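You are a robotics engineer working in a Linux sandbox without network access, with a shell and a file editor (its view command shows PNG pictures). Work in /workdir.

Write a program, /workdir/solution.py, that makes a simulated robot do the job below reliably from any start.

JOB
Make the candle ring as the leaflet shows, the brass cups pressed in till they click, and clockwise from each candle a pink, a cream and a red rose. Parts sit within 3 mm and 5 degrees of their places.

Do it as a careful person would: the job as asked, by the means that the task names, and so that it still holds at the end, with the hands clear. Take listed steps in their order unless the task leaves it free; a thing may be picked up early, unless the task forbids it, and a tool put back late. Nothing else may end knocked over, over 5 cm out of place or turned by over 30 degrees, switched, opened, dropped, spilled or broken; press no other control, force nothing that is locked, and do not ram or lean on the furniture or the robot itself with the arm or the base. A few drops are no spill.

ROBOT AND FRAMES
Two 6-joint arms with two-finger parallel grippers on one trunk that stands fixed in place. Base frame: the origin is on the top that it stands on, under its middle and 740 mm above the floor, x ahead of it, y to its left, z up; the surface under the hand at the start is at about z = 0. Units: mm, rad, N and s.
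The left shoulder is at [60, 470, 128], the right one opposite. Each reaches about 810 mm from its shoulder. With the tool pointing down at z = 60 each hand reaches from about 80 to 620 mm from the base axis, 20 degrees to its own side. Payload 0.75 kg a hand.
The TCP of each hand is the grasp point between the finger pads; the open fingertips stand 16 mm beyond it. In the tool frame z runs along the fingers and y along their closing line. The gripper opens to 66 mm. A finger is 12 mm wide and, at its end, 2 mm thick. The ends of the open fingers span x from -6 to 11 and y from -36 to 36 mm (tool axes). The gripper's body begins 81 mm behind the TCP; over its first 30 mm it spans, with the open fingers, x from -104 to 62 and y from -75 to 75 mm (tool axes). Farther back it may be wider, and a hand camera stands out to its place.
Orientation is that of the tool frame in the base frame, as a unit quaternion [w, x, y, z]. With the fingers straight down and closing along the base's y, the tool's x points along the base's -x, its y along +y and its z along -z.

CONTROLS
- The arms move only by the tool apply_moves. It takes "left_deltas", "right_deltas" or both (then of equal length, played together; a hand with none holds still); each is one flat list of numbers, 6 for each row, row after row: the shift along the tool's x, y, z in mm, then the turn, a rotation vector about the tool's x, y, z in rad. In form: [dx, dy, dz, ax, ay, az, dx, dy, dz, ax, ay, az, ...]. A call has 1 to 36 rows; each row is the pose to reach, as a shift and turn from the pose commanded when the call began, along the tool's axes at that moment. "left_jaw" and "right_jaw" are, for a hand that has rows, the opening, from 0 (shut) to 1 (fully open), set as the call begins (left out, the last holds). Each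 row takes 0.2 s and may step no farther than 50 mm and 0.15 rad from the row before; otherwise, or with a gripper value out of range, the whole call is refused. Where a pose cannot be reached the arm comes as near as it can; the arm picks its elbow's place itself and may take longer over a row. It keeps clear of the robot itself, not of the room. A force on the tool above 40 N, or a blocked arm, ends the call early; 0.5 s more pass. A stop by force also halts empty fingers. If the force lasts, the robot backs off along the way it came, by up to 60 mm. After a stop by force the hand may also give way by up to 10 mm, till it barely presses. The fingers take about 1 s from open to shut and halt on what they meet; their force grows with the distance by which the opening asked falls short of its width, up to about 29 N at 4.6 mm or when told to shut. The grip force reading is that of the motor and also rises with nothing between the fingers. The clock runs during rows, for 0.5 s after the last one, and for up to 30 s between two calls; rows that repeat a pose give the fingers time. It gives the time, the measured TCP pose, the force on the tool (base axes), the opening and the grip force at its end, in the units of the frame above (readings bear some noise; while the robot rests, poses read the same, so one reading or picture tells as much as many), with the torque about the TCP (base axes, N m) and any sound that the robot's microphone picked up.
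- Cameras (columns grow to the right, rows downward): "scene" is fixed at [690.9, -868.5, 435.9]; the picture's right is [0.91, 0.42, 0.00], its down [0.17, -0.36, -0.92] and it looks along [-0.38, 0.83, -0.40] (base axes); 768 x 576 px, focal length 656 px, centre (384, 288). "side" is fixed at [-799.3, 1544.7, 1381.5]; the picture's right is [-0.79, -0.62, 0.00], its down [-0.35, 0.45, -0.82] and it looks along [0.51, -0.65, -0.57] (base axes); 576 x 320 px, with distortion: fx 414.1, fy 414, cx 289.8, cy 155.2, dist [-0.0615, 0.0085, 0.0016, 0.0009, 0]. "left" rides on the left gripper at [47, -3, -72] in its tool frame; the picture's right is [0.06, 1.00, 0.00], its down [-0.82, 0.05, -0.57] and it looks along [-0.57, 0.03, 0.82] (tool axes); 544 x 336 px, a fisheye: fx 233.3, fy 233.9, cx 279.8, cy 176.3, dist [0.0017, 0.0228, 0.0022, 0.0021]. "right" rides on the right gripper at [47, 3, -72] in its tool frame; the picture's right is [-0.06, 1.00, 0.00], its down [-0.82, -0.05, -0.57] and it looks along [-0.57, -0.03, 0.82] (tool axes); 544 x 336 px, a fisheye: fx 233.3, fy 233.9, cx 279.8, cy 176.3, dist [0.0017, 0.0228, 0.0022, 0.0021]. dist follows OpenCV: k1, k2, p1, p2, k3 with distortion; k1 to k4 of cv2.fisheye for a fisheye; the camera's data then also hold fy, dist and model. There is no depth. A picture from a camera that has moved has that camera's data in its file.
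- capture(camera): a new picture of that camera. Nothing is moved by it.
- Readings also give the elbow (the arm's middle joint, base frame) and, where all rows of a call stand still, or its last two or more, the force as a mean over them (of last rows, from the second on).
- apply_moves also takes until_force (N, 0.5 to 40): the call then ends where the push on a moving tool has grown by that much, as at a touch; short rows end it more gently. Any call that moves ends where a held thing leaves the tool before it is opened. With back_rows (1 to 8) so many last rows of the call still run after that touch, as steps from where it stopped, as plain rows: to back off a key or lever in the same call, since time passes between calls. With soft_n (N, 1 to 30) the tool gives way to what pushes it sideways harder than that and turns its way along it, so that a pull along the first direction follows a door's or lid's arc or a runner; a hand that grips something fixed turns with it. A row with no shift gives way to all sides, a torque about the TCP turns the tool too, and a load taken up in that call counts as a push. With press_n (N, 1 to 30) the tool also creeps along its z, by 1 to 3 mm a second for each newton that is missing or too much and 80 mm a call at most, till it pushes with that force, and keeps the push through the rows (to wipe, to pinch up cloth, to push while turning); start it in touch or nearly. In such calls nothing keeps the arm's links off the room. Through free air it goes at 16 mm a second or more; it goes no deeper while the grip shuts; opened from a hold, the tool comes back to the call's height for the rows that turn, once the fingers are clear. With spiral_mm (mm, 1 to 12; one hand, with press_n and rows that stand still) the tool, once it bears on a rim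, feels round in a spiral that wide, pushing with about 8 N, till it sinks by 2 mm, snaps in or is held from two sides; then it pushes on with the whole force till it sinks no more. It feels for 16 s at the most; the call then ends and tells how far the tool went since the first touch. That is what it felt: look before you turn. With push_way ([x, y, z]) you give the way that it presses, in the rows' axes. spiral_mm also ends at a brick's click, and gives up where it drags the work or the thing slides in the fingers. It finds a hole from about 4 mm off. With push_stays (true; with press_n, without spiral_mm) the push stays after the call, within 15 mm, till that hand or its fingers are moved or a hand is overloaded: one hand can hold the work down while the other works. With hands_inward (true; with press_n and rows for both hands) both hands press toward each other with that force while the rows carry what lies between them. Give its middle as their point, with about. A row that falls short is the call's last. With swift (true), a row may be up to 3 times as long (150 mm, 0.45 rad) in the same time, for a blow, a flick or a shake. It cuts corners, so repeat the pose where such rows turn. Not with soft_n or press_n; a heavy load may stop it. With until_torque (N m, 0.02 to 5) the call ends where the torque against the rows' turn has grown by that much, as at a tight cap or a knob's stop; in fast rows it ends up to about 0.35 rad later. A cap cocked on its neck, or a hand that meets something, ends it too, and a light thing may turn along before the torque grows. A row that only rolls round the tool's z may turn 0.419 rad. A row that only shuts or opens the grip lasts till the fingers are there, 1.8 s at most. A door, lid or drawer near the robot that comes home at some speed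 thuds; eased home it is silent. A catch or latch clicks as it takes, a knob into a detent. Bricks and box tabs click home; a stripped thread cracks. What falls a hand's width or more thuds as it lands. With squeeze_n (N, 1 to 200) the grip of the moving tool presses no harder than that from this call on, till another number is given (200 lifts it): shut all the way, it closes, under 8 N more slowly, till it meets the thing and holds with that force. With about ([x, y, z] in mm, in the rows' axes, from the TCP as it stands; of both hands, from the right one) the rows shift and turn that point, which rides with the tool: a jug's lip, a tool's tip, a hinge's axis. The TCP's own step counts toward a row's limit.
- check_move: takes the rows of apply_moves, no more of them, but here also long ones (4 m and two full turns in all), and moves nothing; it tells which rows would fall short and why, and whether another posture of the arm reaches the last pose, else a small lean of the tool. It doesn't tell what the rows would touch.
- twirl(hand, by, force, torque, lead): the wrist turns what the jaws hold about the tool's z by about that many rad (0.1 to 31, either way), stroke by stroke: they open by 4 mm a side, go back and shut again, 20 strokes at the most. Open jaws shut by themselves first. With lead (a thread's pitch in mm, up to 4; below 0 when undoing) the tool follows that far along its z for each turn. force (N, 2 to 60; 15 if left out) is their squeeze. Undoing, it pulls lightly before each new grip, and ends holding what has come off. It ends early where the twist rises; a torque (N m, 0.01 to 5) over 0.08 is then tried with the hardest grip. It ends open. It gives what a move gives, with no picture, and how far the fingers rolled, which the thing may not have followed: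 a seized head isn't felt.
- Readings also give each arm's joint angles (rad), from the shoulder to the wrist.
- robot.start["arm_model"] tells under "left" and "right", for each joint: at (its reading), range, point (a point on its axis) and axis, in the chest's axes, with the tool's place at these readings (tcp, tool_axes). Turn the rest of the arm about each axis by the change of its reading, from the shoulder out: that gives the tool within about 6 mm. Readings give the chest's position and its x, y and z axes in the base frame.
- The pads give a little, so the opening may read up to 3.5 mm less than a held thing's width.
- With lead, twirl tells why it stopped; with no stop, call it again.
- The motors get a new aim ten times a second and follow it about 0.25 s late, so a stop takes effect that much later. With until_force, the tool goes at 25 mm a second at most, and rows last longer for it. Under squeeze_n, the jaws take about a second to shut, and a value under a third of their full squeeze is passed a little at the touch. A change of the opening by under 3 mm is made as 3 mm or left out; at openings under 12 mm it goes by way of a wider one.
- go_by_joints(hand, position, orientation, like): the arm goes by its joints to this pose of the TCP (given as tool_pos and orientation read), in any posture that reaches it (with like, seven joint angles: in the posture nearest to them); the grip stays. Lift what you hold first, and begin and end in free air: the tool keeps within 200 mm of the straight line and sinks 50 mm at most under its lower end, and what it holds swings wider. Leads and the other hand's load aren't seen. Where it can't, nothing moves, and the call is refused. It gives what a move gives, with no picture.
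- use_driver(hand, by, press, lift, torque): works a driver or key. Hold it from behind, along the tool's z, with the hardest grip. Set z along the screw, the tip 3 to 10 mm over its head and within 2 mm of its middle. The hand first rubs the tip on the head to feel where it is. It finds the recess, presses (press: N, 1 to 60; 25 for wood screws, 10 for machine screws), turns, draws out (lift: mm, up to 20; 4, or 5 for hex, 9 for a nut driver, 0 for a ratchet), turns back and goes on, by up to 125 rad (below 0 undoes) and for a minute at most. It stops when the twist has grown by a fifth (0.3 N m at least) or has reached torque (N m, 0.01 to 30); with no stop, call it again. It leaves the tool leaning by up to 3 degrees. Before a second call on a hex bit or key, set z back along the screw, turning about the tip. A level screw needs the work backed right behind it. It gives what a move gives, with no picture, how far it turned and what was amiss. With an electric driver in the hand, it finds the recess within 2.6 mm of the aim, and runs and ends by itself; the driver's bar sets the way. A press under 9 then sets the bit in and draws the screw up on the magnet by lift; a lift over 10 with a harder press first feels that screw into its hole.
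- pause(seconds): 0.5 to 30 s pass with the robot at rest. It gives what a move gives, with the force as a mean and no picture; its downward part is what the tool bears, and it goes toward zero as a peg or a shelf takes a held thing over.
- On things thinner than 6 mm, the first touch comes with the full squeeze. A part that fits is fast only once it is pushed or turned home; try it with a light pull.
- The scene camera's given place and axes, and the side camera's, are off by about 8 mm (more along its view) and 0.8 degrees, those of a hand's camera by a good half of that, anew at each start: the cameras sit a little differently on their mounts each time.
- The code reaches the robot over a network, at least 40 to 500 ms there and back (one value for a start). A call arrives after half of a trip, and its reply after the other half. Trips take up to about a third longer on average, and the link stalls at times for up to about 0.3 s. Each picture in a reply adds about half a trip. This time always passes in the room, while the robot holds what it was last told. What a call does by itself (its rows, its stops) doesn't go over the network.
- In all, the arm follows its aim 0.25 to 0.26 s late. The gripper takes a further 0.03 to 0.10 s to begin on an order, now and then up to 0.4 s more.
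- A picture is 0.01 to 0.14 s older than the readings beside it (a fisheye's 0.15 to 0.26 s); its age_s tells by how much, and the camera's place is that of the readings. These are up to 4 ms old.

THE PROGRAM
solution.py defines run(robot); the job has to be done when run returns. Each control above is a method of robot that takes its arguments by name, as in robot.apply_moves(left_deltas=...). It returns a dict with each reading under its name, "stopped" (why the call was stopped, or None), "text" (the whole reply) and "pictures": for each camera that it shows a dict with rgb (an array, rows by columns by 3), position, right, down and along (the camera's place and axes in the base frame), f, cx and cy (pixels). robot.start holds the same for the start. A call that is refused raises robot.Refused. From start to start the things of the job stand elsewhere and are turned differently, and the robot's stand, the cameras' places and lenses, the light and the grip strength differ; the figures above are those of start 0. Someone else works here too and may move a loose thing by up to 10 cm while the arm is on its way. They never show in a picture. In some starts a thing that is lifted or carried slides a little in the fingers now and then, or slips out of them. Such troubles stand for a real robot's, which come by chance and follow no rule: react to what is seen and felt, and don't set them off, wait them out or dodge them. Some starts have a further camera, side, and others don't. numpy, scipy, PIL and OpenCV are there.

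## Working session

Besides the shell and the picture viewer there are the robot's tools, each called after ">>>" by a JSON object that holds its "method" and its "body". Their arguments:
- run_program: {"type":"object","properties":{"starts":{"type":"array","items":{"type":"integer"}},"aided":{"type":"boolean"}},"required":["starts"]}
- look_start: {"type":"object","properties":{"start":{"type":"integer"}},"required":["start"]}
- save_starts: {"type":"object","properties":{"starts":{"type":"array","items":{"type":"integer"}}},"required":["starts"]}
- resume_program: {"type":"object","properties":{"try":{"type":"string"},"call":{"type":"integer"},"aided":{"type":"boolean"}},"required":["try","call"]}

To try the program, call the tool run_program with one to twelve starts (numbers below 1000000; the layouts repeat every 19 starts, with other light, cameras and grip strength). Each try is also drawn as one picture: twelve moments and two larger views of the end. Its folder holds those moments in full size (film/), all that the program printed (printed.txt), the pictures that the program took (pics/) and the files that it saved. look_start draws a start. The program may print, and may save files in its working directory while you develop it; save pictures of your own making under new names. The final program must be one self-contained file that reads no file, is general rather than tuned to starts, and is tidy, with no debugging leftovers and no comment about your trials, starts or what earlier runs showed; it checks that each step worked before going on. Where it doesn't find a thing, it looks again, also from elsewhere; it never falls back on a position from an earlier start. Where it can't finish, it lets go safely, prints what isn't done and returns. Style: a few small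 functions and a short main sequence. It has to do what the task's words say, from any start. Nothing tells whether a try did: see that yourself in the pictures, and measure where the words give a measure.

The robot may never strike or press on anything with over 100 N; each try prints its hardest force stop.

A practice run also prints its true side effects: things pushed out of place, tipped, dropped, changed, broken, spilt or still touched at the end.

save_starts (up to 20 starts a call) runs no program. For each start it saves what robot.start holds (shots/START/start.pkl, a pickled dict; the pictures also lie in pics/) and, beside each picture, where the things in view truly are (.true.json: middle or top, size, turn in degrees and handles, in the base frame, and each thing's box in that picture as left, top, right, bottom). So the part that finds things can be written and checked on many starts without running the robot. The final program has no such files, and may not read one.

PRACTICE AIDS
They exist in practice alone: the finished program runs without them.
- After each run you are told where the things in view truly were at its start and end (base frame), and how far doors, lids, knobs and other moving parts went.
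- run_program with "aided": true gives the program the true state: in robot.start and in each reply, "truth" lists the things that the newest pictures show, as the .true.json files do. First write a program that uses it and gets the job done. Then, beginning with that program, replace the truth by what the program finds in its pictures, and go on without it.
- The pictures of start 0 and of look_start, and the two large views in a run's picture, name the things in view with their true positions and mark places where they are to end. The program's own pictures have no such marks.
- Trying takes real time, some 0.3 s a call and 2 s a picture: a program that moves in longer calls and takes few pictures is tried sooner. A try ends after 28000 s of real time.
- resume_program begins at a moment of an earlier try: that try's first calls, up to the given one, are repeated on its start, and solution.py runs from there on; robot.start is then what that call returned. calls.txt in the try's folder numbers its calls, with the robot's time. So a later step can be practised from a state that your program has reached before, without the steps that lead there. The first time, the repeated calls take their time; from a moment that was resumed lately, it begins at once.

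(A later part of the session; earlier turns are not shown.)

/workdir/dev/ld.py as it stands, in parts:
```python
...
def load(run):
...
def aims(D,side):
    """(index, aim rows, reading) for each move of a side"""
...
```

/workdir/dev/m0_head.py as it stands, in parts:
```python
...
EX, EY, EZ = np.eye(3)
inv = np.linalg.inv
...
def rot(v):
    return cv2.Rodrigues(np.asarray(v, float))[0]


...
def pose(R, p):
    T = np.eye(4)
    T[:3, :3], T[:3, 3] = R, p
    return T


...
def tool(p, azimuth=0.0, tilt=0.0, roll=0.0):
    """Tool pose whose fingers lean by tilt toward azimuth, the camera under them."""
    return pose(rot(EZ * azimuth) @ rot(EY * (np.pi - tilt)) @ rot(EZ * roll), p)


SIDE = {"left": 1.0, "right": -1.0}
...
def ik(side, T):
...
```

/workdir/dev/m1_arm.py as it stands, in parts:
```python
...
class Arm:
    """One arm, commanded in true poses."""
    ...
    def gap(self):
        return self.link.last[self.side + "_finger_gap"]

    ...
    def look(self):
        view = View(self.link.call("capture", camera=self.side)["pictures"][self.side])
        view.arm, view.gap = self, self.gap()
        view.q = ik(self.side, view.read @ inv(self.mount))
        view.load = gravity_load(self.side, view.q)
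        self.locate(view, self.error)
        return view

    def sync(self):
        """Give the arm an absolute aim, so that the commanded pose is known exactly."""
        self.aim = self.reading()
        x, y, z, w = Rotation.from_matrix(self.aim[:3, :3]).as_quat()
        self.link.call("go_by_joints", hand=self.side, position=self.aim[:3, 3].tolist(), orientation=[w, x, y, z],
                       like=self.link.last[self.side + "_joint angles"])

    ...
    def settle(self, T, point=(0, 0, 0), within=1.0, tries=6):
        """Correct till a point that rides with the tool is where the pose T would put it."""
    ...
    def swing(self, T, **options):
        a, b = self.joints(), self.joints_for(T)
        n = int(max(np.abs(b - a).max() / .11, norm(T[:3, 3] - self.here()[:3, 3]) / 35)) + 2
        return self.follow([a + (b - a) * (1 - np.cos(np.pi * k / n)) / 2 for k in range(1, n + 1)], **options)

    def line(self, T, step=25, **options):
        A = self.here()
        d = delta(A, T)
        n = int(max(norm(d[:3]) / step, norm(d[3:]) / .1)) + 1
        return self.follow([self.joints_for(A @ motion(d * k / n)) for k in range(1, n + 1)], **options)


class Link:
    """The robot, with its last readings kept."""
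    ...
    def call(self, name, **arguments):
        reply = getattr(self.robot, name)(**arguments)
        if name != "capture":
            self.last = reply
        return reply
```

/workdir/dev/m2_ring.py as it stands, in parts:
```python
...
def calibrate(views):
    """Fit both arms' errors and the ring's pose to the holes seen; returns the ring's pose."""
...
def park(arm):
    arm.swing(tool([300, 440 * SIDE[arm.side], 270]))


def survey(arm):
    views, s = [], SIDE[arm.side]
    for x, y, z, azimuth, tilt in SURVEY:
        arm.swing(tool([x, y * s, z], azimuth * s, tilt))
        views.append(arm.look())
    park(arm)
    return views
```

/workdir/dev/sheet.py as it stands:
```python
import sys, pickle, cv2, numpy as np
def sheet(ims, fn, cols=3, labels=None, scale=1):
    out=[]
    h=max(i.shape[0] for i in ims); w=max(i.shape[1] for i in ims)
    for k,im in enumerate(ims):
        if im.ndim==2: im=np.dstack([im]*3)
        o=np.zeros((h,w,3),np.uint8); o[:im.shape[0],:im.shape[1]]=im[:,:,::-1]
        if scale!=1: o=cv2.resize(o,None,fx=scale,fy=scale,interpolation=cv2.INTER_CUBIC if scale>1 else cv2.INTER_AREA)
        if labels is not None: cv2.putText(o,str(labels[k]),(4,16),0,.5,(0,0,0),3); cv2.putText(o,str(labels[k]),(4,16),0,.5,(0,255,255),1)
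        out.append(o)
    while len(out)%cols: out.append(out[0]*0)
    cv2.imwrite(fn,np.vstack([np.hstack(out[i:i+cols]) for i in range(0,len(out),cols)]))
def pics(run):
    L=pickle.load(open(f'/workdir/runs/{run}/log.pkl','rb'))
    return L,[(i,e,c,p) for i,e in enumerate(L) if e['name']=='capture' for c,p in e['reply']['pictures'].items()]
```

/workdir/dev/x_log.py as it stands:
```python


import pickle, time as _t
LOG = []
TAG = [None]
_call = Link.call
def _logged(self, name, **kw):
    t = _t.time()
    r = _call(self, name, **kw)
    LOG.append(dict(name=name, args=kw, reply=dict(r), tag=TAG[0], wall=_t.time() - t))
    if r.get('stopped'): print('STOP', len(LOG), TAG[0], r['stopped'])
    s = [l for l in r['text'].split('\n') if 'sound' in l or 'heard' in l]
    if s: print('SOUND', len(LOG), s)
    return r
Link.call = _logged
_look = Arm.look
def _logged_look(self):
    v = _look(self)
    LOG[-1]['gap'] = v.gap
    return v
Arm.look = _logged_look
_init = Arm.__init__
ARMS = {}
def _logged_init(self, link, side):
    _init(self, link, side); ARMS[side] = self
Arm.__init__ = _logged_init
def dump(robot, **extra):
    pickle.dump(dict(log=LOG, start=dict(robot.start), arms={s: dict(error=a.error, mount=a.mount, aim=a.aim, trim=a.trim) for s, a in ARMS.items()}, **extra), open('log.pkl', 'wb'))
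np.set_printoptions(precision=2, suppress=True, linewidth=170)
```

View /workdir/v/a.png

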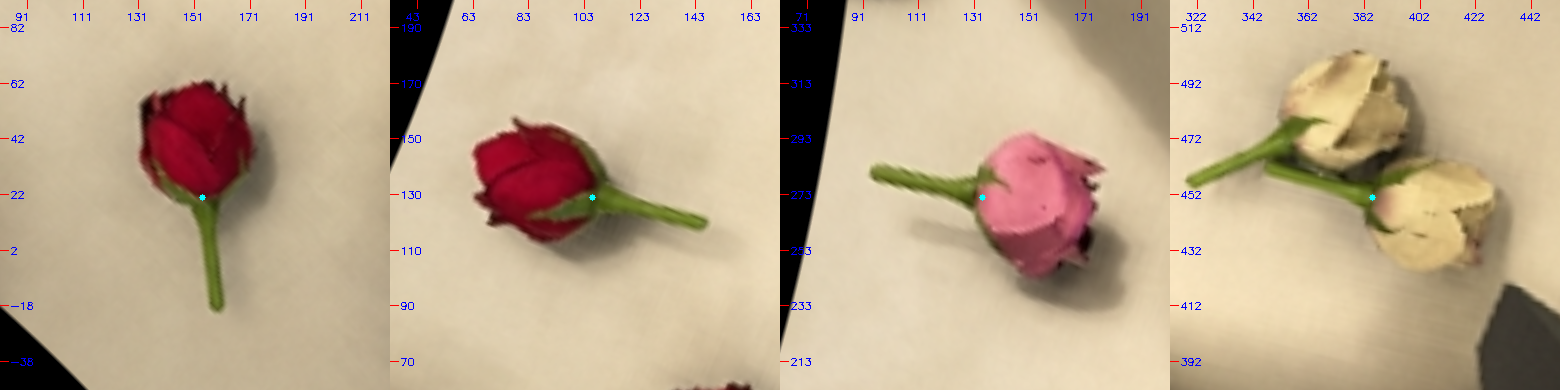

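```bash
cd /workdir/dev; cat > x_phys.py <<'EOF'
PAD = np.array([2.5, 0, 4.0])
def grasp(F, phi, back=0, pad=PAD):
    R = rot(EY * phi) @ rot(EZ * np.pi) if phi < 0 else rot(-EY * phi)
    return F @ pose(R, [0, 0, 0]) @ pose(np.eye(3), -pad - [0, 0, back])
def vise(F, s, along, back=0, lean=.35):
    z = np.array([0, s * np.cos(lean), -np.sin(lean)]); x = np.array([0, s * np.sin(lean), np.cos(lean)])
    return F @ pose(np.c_[x, np.cross(z, x), z], [0, 0, along]) @ pose(np.eye(3), -PAD - [0, 0, back + 3])
def jaw(a, mm, **kw):
    r = a.link.call('apply_moves', **{a.side + '_deltas': [0.] * 12, a.side + '_jaw': mm / 66}, **kw)
    print(TAG[0], a.side, 'jaw', mm, '->', a.gap(), r[a.side + '_finger_force'], r['time'])
def snap(*arms):
    for a in arms:
        a.look()
def lying(p, az):
    return tool(p, az, np.pi / 2) @ pose(rot(EZ * np.pi), [0, 0, 0])
def upright(p, az):
    return tool(p, az) @ pose(rot(EZ * np.pi), [0, 0, 0])
def restore(robot, run):
    D = pickle.load(open('/workdir/runs/%s/log.pkl' % run, 'rb'))
    link = Link(robot); link.last = D['start']
    arms = Arm(link, 'left'), Arm(link, 'right'); link.last = robot.start
    for a in arms:
        a.error = D['arms'][a.side]['error']; a.aim = D['arms'][a.side]['aim']
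    return D, link, *arms
def handover(P, O, phi0, phi, along, width):
    s = SIDE[P.side]
    F = tool([250, 0, 200], -2.3 * s, 1.6, -2.7 * s)
    P.swing(grasp(F, phi0)); P.settle(grasp(F, phi0), within=2)
    O.swing(vise(F, s, along, 60), jaw=30); snap(P, O)
    O.line(vise(F, s, along)); O.settle(vise(F, s, along), within=1.5); snap(O)
    jaw(O, 0, squeeze_n=15); snap(O)
    jaw(P, 66); snap(O)
    P.line(grasp(F, phi0, 55)); P.swing(grasp(F, phi, 55)); snap(P)
    P.line(grasp(F, phi)); P.settle(grasp(F, phi), within=1.5); snap(P, O)
    jaw(P, 0, squeeze_n=10); jaw(O, 66)
    O.line(vise(F, s, along, 45)); snap(P, O)
    O.link.call('capture', camera='scene')
    park(O)
EOF
cat > e5.py <<'EOF'
def run(robot):
    link = Link(robot)
    left, right = Arm(link, 'left'), Arm(link, 'right')
    ring = None
    try:
        for a in (left, right):
            park(a); a.sync()
        TAG[0] = 'survey'
        views = survey(left) + survey(right)
        ring = calibrate(views); print(ring)
        off = np.r_[ring[:2] - [355, -5], 0]
        TAG[0] = 'cup'
        F = pose(np.eye(3), [0, 0, 0]) @ tool([180, -353.5, 13], np.radians(-27), np.pi / 2)
        print(F[:3, 0], F[:3, 2])
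        F = F @ pose(rot(EZ * np.pi), [0, 0, 0])
        G = lambda b: grasp(F, np.pi / 2, b, np.array([2.5, 0, 8]))
        print(G(0), ik('right', G(0)))
        F2 = tool([180, -353.5, 13], np.radians(-27), np.pi / 2)
        G = lambda b: tool(np.array([180, -353.5, 21 + b]), np.radians(-27)) @ pose(np.eye(3), [-2.5, 0, 0])
        right.swing(G(130)); snap(right); right.line(G(60)); snap(right); right.line(G(0)); right.settle(G(0), within=1.5); snap(right)
        jaw(right, 0, squeeze_n=20); right.line(G(150)); snap(right)
        handover(right, left, -np.pi / 2, .5, 26, 26)
        TAG[0] = 'rose'
        p = np.array([151, 22, 21.5]) + off - 21 * np.array([np.cos(np.radians(-83)), np.sin(np.radians(-83)), 0])
        right.swing(tool([300, -400, 270])); park(right)
        G = lambda b: tool(p + [0, 0, 1 + b], np.radians(-83)) @ pose(np.eye(3), [-2.5, 0, 0])
        left.swing(G(150)); snap(left); left.line(G(60)); snap(left); left.line(G(0)); left.settle(G(0), within=1.5); snap(left)
    finally:
        dump(robot, ring=ring)
EOF
cat m0_head.py m1_arm.py m2_ring.py x_log.py x_phys.py e5.py > ../solution.py; python3 -c "
exec(open('../solution.py').read())
print(ik('right',tool([180,-353.5,21],np.radians(-27))))
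for s,P,O in ((1,'left','right'),(-1,'right','left')):
  F = tool([250, 0, 200], -2.3 * s, 1.6, -2.7 * s)
  for T in (grasp(F,1.57),grasp(F,-1.57),grasp(F,.5)): print(ik(P,T),(inv(T)@F)[:3,2:].T.ravel())
  print(ik(O,vise(F,s,45)))
"
```

```text
[ 0.77 -0.35  2.7  -0.    0.8   1.24]
[ 1.26  0.23  1.41 -0.22  1.11  2.17] [1.  0.  0.  2.5 0.  4. ]
[ 1.27  0.24  1.4  -0.22  1.11 -0.96] [-1.  -0.   0.   2.5  0.   4. ]
[0.83 0.28 1.7  1.28 1.13 0.81] [0.48 0.   0.88 2.5  0.   4.  ]
[ 0.83  0.12  1.9   1.31  1.08 -0.44]
[ 1.26  0.23  1.41 -0.22  1.11  2.17] [ 1.  -0.   0.   2.5  0.   4. ]
[ 1.27  0.24  1.4  -0.22  1.11 -0.96] [-1.  -0.   0.   2.5 -0.   4. ]
[0.83 0.28 1.7  1.28 1.13 0.81] [ 0.48 -0.    0.88  2.5   0.    4.  ]
[ 0.83  0.12  1.9   1.31  1.08 -0.44]
```

```bash
cd /workdir/dev; python3 - <<'EOF'
s=open('x_phys.py').read()
s=s.replace("def handover(P, O, phi0, phi, along, width):","def handover(P, O, phi0, pad0, phi, along):")
s=s.replace("P.swing(grasp(F, phi0)); P.settle(grasp(F, phi0), within=2)","P.swing(grasp(F, phi0, 0, pad0)); P.settle(grasp(F, phi0, 0, pad0), within=2)")
open('x_phys.py','w').write(s)
s=open('e5.py').read()
a=s.index("        F = pose(np.eye(3)"); b=s.index("        G = lambda b: tool(np.array([180")
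s=s[:a]+s[b:]
a=s.index("        TAG[0] = 'rose'"); b=s.index("    finally")
s=s[:a]+s[b:]
s=s.replace("handover(right, left, -np.pi / 2, .5, 26, 26)","handover(right, left, -np.pi / 2, np.array([2.5, 0, 8]), .5, 27)")
open('e5.py','w').write(s)
EOF
cat m0_head.py m1_arm.py m2_ring.py x_log.py x_phys.py e5.py > ../solution.py
```

```text
(no output)
```

>>> {"method": "run_program", "body": {"starts": [0]}}

```text
start 0: the program ran to its end; ended at 209 s after 110 calls; force stops 0; side effects: none; picture: runs/006_start0/film.png
truly, at the start (base frame, mm): moss ring middle [355.0, -5.0, 18.0], turned -90.0 degrees; leaf collar middle [138.0, -146.0, 8.0], turned -147.0 degrees; candle middle [405.0, -202.0, 61.0], turned -93.0 degrees; leaf collar middle [180.0, -266.0, 8.0], turned 177.0 degrees; candle middle [401.0, -270.0, 61.0], turned -93.0 degrees; leaf collar middle [368.0, -453.0, 8.0], turned 136.0 degrees; candle middle [397.0, -338.0, 61.0], turned -93.0 degrees; rose head middle [151.0, 22.0, 22.0], turned -173.0 degrees; rose head middle [382.0, 452.0, 21.0], turned 74.0 degrees; rose head middle [430.0, 193.0, 47.0], turned -39.0 degrees; rose head middle [103.0, 130.0, 22.0], turned -104.0 degrees; rose head middle [352.0, 474.0, 21.0], turned -66.0 degrees; rose head middle [337.0, 338.0, 47.0], turned -95.0 degrees; rose head middle [449.0, 353.0, 22.0], turned 35.0 degrees; rose head middle [334.0, 192.0, 47.0], turned 47.0 degrees; rose head middle [131.0, 273.0, 22.0], turned 78.0 degrees
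truly, at the end (base frame, mm): moss ring middle [355.0, -5.0, 18.0], turned -90.0 degrees; leaf collar middle [138.0, -146.0, 8.0], turned -147.0 degrees; candle middle [405.0, -202.0, 61.0], turned -93.0 degrees; leaf collar middle [180.0, -266.0, 8.0], turned 177.0 degrees; candle middle [401.0, -270.0, 61.0], turned -93.0 degrees; leaf collar middle [368.0, -453.0, 8.0], turned 136.0 degrees; candle middle [397.0, -338.0, 61.0], turned -93.0 degrees; rose head middle [151.0, 22.0, 22.0], turned -173.0 degrees; rose head middle [382.0, 452.0, 21.0], turned 74.0 degrees; rose head middle [430.0, 193.0, 47.0], turned -39.0 degrees; rose head middle [103.0, 130.0, 22.0], turned -104.0 degrees; rose head middle [352.0, 474.0, 21.0], turned -66.0 degrees; rose head middle [337.0, 338.0, 47.0], turned -95.0 degrees; rose head middle [449.0, 353.0, 22.0], turned 35.0 degrees; rose head middle [334.0, 192.0, 47.0], turned 47.0 degrees; rose head middle [131.0, 273.0, 22.0], turned 78.0 degrees
calibration 14 0.16198796842373406
[357.53  -5.52  -0.  ]
   settle [ -2.25  -1.9  -43.24] [ 0.46  0.24 -0.01]
   settle [ -2.15  -1.7  -42.45] [ 0.46  0.24 -0.01]
   settle [ -1.94  -1.3  -41.65] [ 0.46  0.24 -0.01]
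   settle [ -1.74  -1.2  -41.25] [ 0.35  0.27 -0.01]
   settle [ -1.45  -1.1  -41.15] [ 0.35  0.27 -0.01]
   settle [ -1.24  -1.   -40.95] [0.35 0.27 0.11]
cup right jaw 0 -> 0.0 5.8 129.8
   settle [-10.49 -10.29 -11.71] [ 3.78 -0.08  0.11]
   settle [-10.45  -8.58 -24.76] [ 7.73 -1.61 -0.23]
   settle [-10.47 -10.22 -26.31] [11.67 -3.21  0.26]
   settle [-12.28 -11.38 -27.17] [15.65 -5.31  0.4 ]
   settle [-12.74 -12.72 -28.16] [20.33 -7.56  0.22]
   settle [-12.81 -14.12 -30.7 ] [21.38 -8.01  0.37]
   settle [-6.18 -3.4   0.04] [0.24 0.62 0.19]
   settle [-6.18 -3.31  0.33] [0.36 0.69 0.13]
   settle [-5.97 -3.1   0.35] [ 0.23  0.58 -0.09]
   settle [-5.77 -2.91  0.25] [0.22 0.64 0.  ]
   settle [-4.65 -2.61  1.88] [0.22 0.29 0.53]
   settle [-4.36 -2.51  1.67] [0.25 0.32 0.38]
cup left jaw 0 -> 0.0 12.9 168.0
cup right jaw 66 -> 63.1 0.1 170.5
   settle [-5.7  -8.73 -4.34] [ 1.33 -2.52  1.32]
   settle [ -8.05  -6.48 -13.63] [ 0.81 -3.49  2.72]
   settle [ -7.08  -5.99 -17.02] [ 0.25 -3.81  3.43]
   settle [ -6.48  -6.18 -15.23] [-0.18 -3.54  3.51]
   settle [ -6.98  -6.08 -15.13] [-0.39 -3.58  3.37]
   settle [ -7.49  -6.08 -15.82] [-0.53 -3.73  3.24]
cup right jaw 0 -> 0.0 23.2 198.7
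cup left jaw 66 -> 66.0 0.0 200.7
```

```bash
cd /workdir/dev; python3 -c "
from ld import *
D=load('006_start0')
import re
for i,e in enumerate(D['log']):
    if i<55 or e['name']=='capture': continue
    t=[l for l in e['reply']['text'].split('\n') if not re.match(r'(left|right)_|chest|time|.*joints allow',l)]
    if t: print(i,t)
for side in SIDE:
  for i,rows,r in aims(D,side):
    if i>55 and i%2==0: print(side,i,(ik(side,r)-ik(side,rows[-1]))*1000,D['log'][i]['reply'][side+'_ft_force'])
"|cut -c1-330
```

```text
58 ["right hand out of reach, approached as far as the arm can: row 1 (row 1: the arm would meet the robot's body; short by 3.0 mm and 0.0 rad)"]
59 ["right hand out of reach, approached as far as the arm can: row 1 (row 1: the arm would meet the robot's body; short by 9.0 mm and 0.035 rad)"]
60 ["right hand out of reach, approached as far as the arm can: row 1 (row 1: the arm would meet the robot's body; short by 5.0 mm and 0.017 rad)"]
61 ["right hand out of reach, approached as far as the arm can: row 1 (row 1: the arm would meet the robot's body; short by 7.0 mm and 0.017 rad)"]
62 ["right hand out of reach, approached as far as the arm can: row 1 (row 1: the arm would meet the robot's body; short by 9.0 mm and 0.017 rad)"]
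63 ["right hand out of reach, approached as far as the arm can: row 1 (row 1: the arm would meet the robot's body; short by 9.0 mm and 0.017 rad)"]
64 ["right hand out of reach, approached as far as the arm can: row 1 (row 1: the arm would meet the robot's body; short by 9.0 mm and 0.017 rad)"]
74 ['right hand out of reach, approached as far as the arm can: row 1 (row 1: the arm is stretched; short by 10.0 mm and 0.07 rad)']
75 ['right hand out of reach, approached as far as the arm can: row 1 (row 1: the arm is stretched; short by 13.0 mm and 0.07 rad)']
left 76 [-1.14 24.12  1.38 -8.15  4.78  1.7 ] [0.3, 1.2, -1.5]
left 80 [-13.74  17.89   5.51 -10.54  -0.95   1.05] [6.1, 1.1, 0.3]
left 82 [-12.71  18.34   5.79  -8.32  -0.82  -1.83] [2.8, 8.3, -1.0]
left 84 [-9.76 19.99  7.18 -9.05 -1.2   2.65] [2.0, 6.3, -3.1]
left 104 [ 1.49 13.49  3.83 -4.23 -1.46  4.78] [-1.5, -0.2, -0.5]
right 56 [-2.84  5.42  2.75 -0.66 -0.48 -1.63] [0.1, -1.7, 1.9]
right 58 [   0.38 -125.05  -83.59   -1.31  214.94    1.61] [0.5, -0.5, 4.8]
right 60 [  -0.9   -48.07 -111.24   -2.08  209.52    2.04] [0.7, 0.0, 5.1]
right 62 [   0.81  -48.46 -109.61   -2.79  210.39    4.16] [0.6, -0.7, 4.0]
right 64 [  -1.65  -44.63 -110.76    0.41  213.07   -2.21] [0.1, -1.4, 2.6]
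right 66 [   1.29  -43.73 -109.4    -0.92  212.47    1.43] [-1.4, -0.6, 3.2]
right 70 [ -26.2    92.13 -188.8    40.04  154.24  -46.59] [-3.3, -10.7, -6.6]
right 72 [ -27.03  136.85 -270.62   30.45  193.75  -51.09] [-5.2, -14.0, -7.3]
right 74 [ -22.71  122.33 -269.09   17.99  114.86  -45.11] [-1.2, -3.9, -0.4]
right 92 [-10.86  58.01 -28.46  44.14  22.13 -51.12] [-2.8, -1.6, -2.9]
right 94 [ -4.67  55.45 -29.08  47.45  19.69 -46.42] [-2.0, -1.8, -3.9]
right 96 [ -9.65  31.08 -34.57  38.94  24.24 -46.88] [-6.7, -5.7, -2.1]
right 98 [ -9.04  33.43 -34.24  34.99  22.81 -46.06] [-6.9, -7.1, -1.0]
right 100 [ -6.98  34.72 -36.19  37.24  20.39 -44.26] [-6.8, -5.7, -1.4]
```

View /workdir/runs/006_start0/film.png

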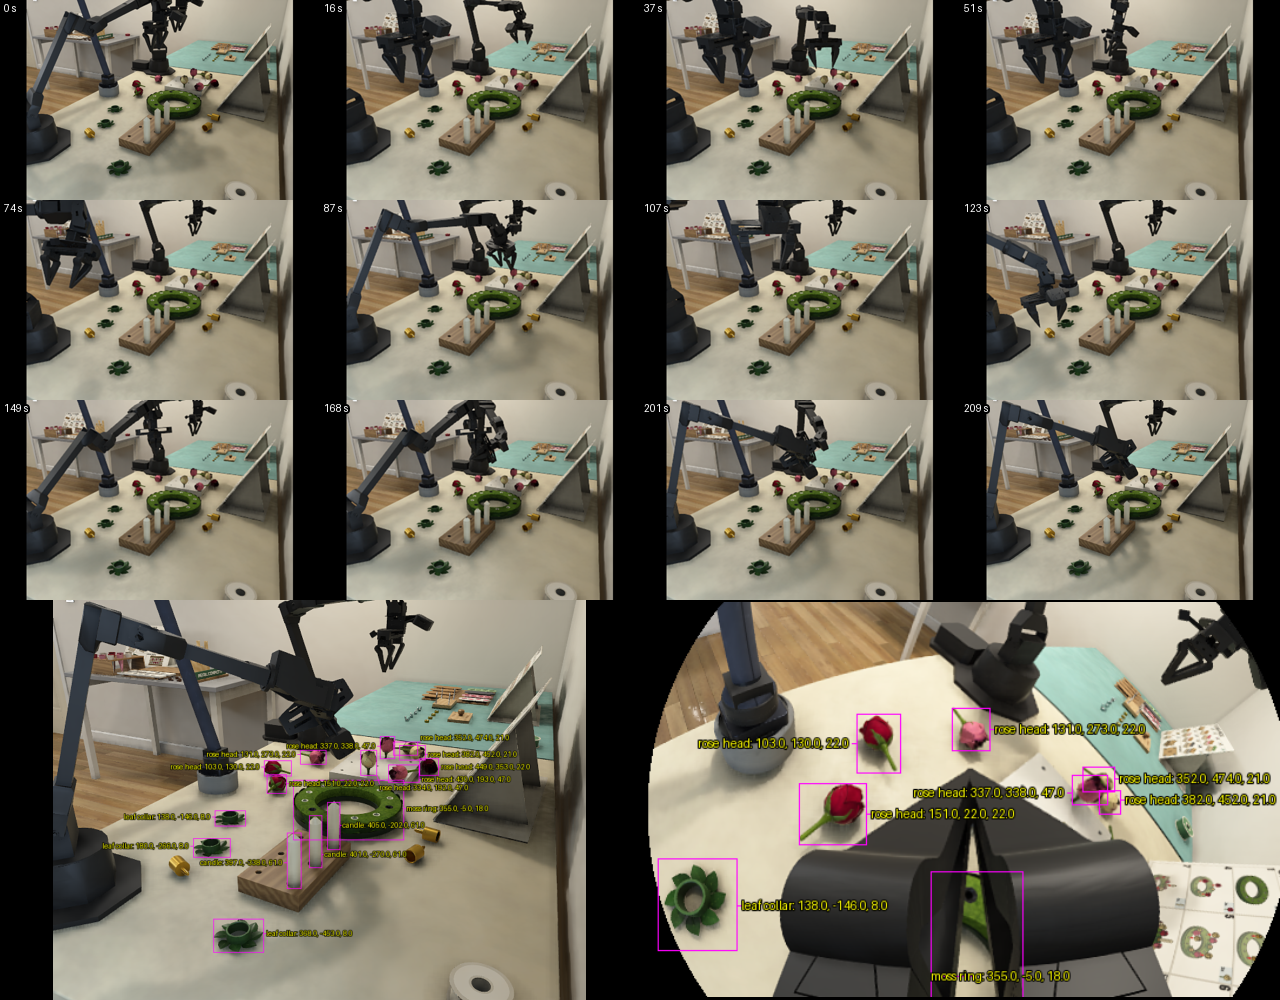

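```bash
cd /workdir; ls dev runs; cat dev/m0_head.py dev/m1_arm.py
```

```text
dev:
a2.py
base.py
cal_003_start0.pkl
cal_003_start9.pkl
cam.py
e1.py
e2.py
e3.py
e4.py
e5.py
explib.py
fit1.py
fit2.py
holes.py
ld.py
m0_head.py
m1_arm.py
m2_ring.py
plan_hand.py
plan_survey.py
plot.py
sheet.py
x_log.py
x_phys.py

runs:
002_start0
003_start0
003_start13
003_start9
004_start0
005_start0
005_start5
006_start0
import cv2
import numpy as np
from scipy import ndimage
from scipy.optimize import least_squares
from scipy.spatial.transform import Rotation

EX, EY, EZ = np.eye(3)
inv = np.linalg.inv
norm = np.linalg.norm


def unit(v):
    return np.asarray(v, float) / norm(v)


def rot(v):
    return cv2.Rodrigues(np.asarray(v, float))[0]


def rotvec(R):
    return Rotation.from_matrix(R).as_rotvec()


def pose(R, p):
    T = np.eye(4)
    T[:3, :3], T[:3, 3] = R, p
    return T


def motion(d):
    return pose(rot(d[3:]), d[:3])


def delta(A, B):
    D = inv(A) @ B
    return np.r_[D[:3, 3], rotvec(D[:3, :3])]


def shifted(T, v):
    return pose(T[:3, :3], T[:3, 3] + v)


def carry(T, points):
    return np.asarray(points, float) @ T[:3, :3].T + T[:3, 3]


def tool(p, azimuth=0.0, tilt=0.0, roll=0.0):
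    """Tool pose whose fingers lean by tilt toward azimuth, the camera under them."""
    return pose(rot(EZ * azimuth) @ rot(EY * (np.pi - tilt)) @ rot(EZ * roll), p)


SIDE = {"left": 1.0, "right": -1.0}
JOINT_LOW = np.array([-2.9, -1.7, 0.1, -2.9, 0.15, -2.9])
JOINT_HIGH = np.array([2.9, 1.17, 3.0, 2.9, 2.14, 2.9])
UPPER_ARM, FOREARM, HAND = np.array([59.55, 0.0, 300.0]), 300.0, 199.7


def shoulder(side):
    return np.array([60.0, 470.0 * SIDE[side], 128.0])


def chain(side, q):
    """Tool pose, joint axes and the points shoulder, elbow and wrist."""
    s = -SIDE[side]
    R1 = rot(EZ * s * q[0])
    R2 = R1 @ rot(EY * q[1])
    R3 = R2 @ rot(EY * q[2])
    R4 = R3 @ rot(EZ * s * q[3])
    R5 = R4 @ rot(EY * q[4])
    R6 = R5 @ rot(EZ * s * q[5])
    elbow = shoulder(side) + R2 @ UPPER_ARM
    wrist = elbow + R3[:, 2] * FOREARM
    axes = np.array([s * EZ, R1[:, 1], R1[:, 1], s * R3[:, 2], R4[:, 1], s * R5[:, 2]])
    return pose(R6, wrist + R6[:, 2] * HAND), axes, np.array([shoulder(side), elbow, wrist])


def fk(side, q):
    return chain(side, q)[0]


def ik(side, T):
    s = -SIDE[side]
    w = T[:3, 3] - T[:3, 2] * HAND - shoulder(side)
    a, b, d = norm(UPPER_ARM), FOREARM, norm(w)
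    yaw = np.arctan2(w[1], w[0])
    upper = np.arctan2(np.hypot(w[0], w[1]), w[2]) - np.arccos(np.clip((a * a + d * d - b * b) / (2 * a * d), -1, 1))
    fore = upper + np.pi - np.arccos(np.clip((a * a + b * b - d * d) / (2 * a * b), -1, 1))
    lean = upper - np.arctan2(UPPER_ARM[0], UPPER_ARM[2])
    M = (rot(EZ * yaw) @ rot(EY * fore)).T @ T[:3, :3]
    return np.array([s * yaw, lean, fore - lean, s * np.arctan2(M[1, 2], M[0, 2]),
                     np.arccos(np.clip(M[2, 2], -1, 1)), s * np.arctan2(M[2, 1], -M[2, 0])])


def reachable(side, T):
    q = ik(side, T)
    return q[2] > 0.45 and np.all(q > JOINT_LOW) and np.all(q < JOINT_HIGH)


class View:
    """A hand camera's picture, with the camera's true pose T."""

    def __init__(self, picture):
        self.rgb = picture["rgb"]
        self.f = np.array([picture["f"], picture["fy"]])
        self.centre = np.array([picture["cx"], picture["cy"]])
        self.k = picture["dist"]
        U, _, V = np.linalg.svd(np.array([picture["right"], picture["down"], picture["along"]]).T)
        self.T = self.read = pose(U @ V, picture["position"])

    def bend(self, a):
        b = a * a
        return a * (1 + b * (self.k[0] + b * (self.k[1] + b * (self.k[2] + b * self.k[3]))))

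    def pixels(self, points, T=None):
        T = self.T if T is None else T
        C = (points - T[:3, 3]) @ T[:3, :3]
        r = np.hypot(C[..., 0], C[..., 1]) + 1e-9
        return C[..., :2] * (self.bend(np.arctan2(r, C[..., 2])) / r)[..., None] * self.f + self.centre

    def rays(self, uv):
        m = (np.asarray(uv, float) - self.centre) / self.f
        r = np.hypot(m[..., 0], m[..., 1]) + 1e-9
        angles = np.linspace(0, 1.6, 800)
        a = np.interp(r, self.bend(angles), angles)
        return np.concatenate([m * (np.sin(a) / r)[..., None], np.cos(a)[..., None]], -1) @ self.T[:3, :3].T

    def sample(self, image, points):
        uv = self.pixels(points).astype(np.float32)
        return cv2.remap(image, uv[..., 0], uv[..., 1], cv2.INTER_LINEAR)


def grid(centre, half, step, z):
    a = np.arange(-half, half + step / 2, step)
    X, Y = np.meshgrid(centre[0] + a, centre[1] - a)
    return np.stack([X, Y, np.full_like(X, z)], -1)


ERROR_SPREAD = np.r_[np.radians([.7, .7, .7, 1.2, 1.5, 2]), np.radians([.08, .08, .15, .15]),
                     4, 4, 4, np.radians([.4, .4, .4]), 5, 2, 1, np.radians([.25, .25, .25])]


def gravity_load(side, q):
    """Torque of the arm's weight on the shoulder, elbow, forearm and wrist joints, in N m."""
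    T, axes, (base, elbow, wrist) = chain(side, q)
    hand, fore = carry(T, [-12, 0, -110]), (elbow + wrist) / 2
    levers = [.8 * .7 * (elbow - base) + .75 * (fore - base) + .7 * (hand - base),
              .75 * (fore - elbow) + .7 * (hand - elbow), .7 * (hand - wrist), .7 * (hand - wrist)]
    return np.array([.00981 * (a[1] * d[0] - a[0] * d[1]) for a, d in zip(axes[1:5], levers)])


class Arm:
    """One arm, commanded in true poses."""

    def __init__(self, link, side):
        self.link, self.side = link, side
        self.error = np.zeros(len(ERROR_SPREAD))
        self.trim = np.zeros((2, 6))
        self.aim = self.reading()
        self.mount = inv(self.aim) @ View(link.last["pictures"][side]).read

    def reading(self):
        w, x, y, z = self.link.last[self.side + "_orientation"]
        return pose(Rotation.from_quat([x, y, z, w]).as_matrix(), self.link.last[self.side + "_tool_pos"])

    def joints(self):
        return ik(self.side, self.reading())

    def gap(self):
        return self.link.last[self.side + "_finger_gap"]

    def stand(self, error):
        centre = pose(np.eye(3), shoulder(self.side))
        return centre @ motion(error[16:22]) @ inv(centre)

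    def bent(self, load, error):
        return error[:6] + np.r_[0, error[6:10] * load, 0]

    def true_pose(self, q):
        return self.stand(self.error) @ fk(self.side, q + self.bent(gravity_load(self.side, q), self.error))

    def joints_for(self, T):
        q = ik(self.side, inv(self.stand(self.error)) @ T)
        return q - self.bent(gravity_load(self.side, q), self.error)

    def here(self):
        return self.true_pose(self.joints())

    def locate(self, view, error):
        view.tool = self.stand(error) @ fk(self.side, view.q + self.bent(view.load, error))
        view.T = view.tool @ self.mount @ motion(error[10:16])

    def look(self):
        view = View(self.link.call("capture", camera=self.side)["pictures"][self.side])
        view.arm, view.gap = self, self.gap()
        view.q = ik(self.side, view.read @ inv(self.mount))
        view.load = gravity_load(self.side, view.q)
        self.locate(view, self.error)
        return view

    def sync(self):
        """Give the arm an absolute aim, so that the commanded pose is known exactly."""
        self.aim = self.reading()
        x, y, z, w = Rotation.from_matrix(self.aim[:3, :3]).as_quat()
        self.link.call("go_by_joints", hand=self.side, position=self.aim[:3, 3].tolist(), orientation=[w, x, y, z],
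                       like=self.link.last[self.side + "_joint angles"])

    def send(self, aims, jaw=None, **options):
        """Play joint aims as rows, split where a step would be too long."""
        rows = []
        for q in aims:
            A, B = rows[-1] if rows else self.aim, fk(self.side, q)
            d = delta(A, B)
            n = int(max(norm(d[:3]) / 48, norm(d[3:]) / .145)) + 1
            rows += [A @ motion(d * k / n) for k in range(1, n + 1)]
        if jaw is not None:
            options[self.side + "_jaw"] = float(np.clip(jaw / 66, 0, 1))
        for k in range(0, len(rows), 36):
            part = rows[k:k + 36]
            options[self.side + "_deltas"] = np.concatenate([delta(self.aim, T) for T in part]).tolist()
            reply = self.link.call("apply_moves", **options)
            self.aim = part[-1]
            if reply["stopped"]:
                self.aim = self.reading()
                break
        return reply

    def aim_for(self, q, way):
        """The aim that holds the joints at q against sag and, moving the given way, friction."""
        load = gravity_load(self.side, q)
        sag = np.array([0, 4 + 3 * load[0], 5, 8 * load[2], 2 + 8 * load[3], 0]) / 1000
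        band = np.array([2.5, 8.5 + 1.7 * abs(load[0]), 7.5, 3, 3.5, 3]) / 1000
        return q - sag + way * band + abs(way) * np.where(way > 0, self.trim[1], self.trim[0])

    def follow(self, path, **options):
        """Run along a joint path and come to rest at its end."""
        ways = np.clip(np.diff(path, axis=0, prepend=[self.joints()]) / 3e-4, -1, 1)
        aims = [self.aim_for(q, way) for q, way in zip(path, ways)]
        return self.send([*aims, aims[-1], self.aim_for(path[-1], np.zeros(6))], **options)

    def settle(self, T, point=(0, 0, 0), within=1.0, tries=6):
        """Correct till a point that rides with the tool is where the pose T would put it."""
        for _ in range(tries):
            q, now = self.joints(), self.here()
            miss = carry(T, point) - carry(now, point)
            print("   settle", miss, np.degrees(delta(now, T)[3:]))
            if norm(miss * [1, 1, .6]) < within:
                break
            _, axes, (base, elbow, wrist) = chain(self.side, q)
            J = np.r_[np.cross(axes, carry(now, point) - [base, base, elbow, wrist, wrist, wrist]).T, axes.T * 60]
            wanted = np.r_[miss, now[:3, :3] @ delta(now, T)[3:] * 60]
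            step = np.linalg.solve(J.T @ J + np.diag([60, 100, 60, 20, 20, 20]) ** 2, J.T @ wanted)
            step[abs(step) < 6e-4] = 0
            self.follow([q + step])
            short = np.clip(q + step - self.joints(), -.004, .004)
            self.trim = np.clip(self.trim + .6 * short * [step < 0, step > 0], -.008, .008)

    def swing(self, T, **options):
        a, b = self.joints(), self.joints_for(T)
        n = int(max(np.abs(b - a).max() / .11, norm(T[:3, 3] - self.here()[:3, 3]) / 35)) + 2
        return self.follow([a + (b - a) * (1 - np.cos(np.pi * k / n)) / 2 for k in range(1, n + 1)], **options)

    def line(self, T, step=25, **options):
        A = self.here()
        d = delta(A, T)
        n = int(max(norm(d[:3]) / step, norm(d[3:]) / .1)) + 1
        return self.follow([self.joints_for(A @ motion(d * k / n)) for k in range(1, n + 1)], **options)


class Link:
    """The robot, with its last readings kept."""

    def __init__(self, robot):
        self.robot, self.last = robot, robot.start

    def call(self, name, **arguments):
        reply = getattr(self.robot, name)(**arguments)
        if name != "capture":
            self.last = reply
        return reply
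```

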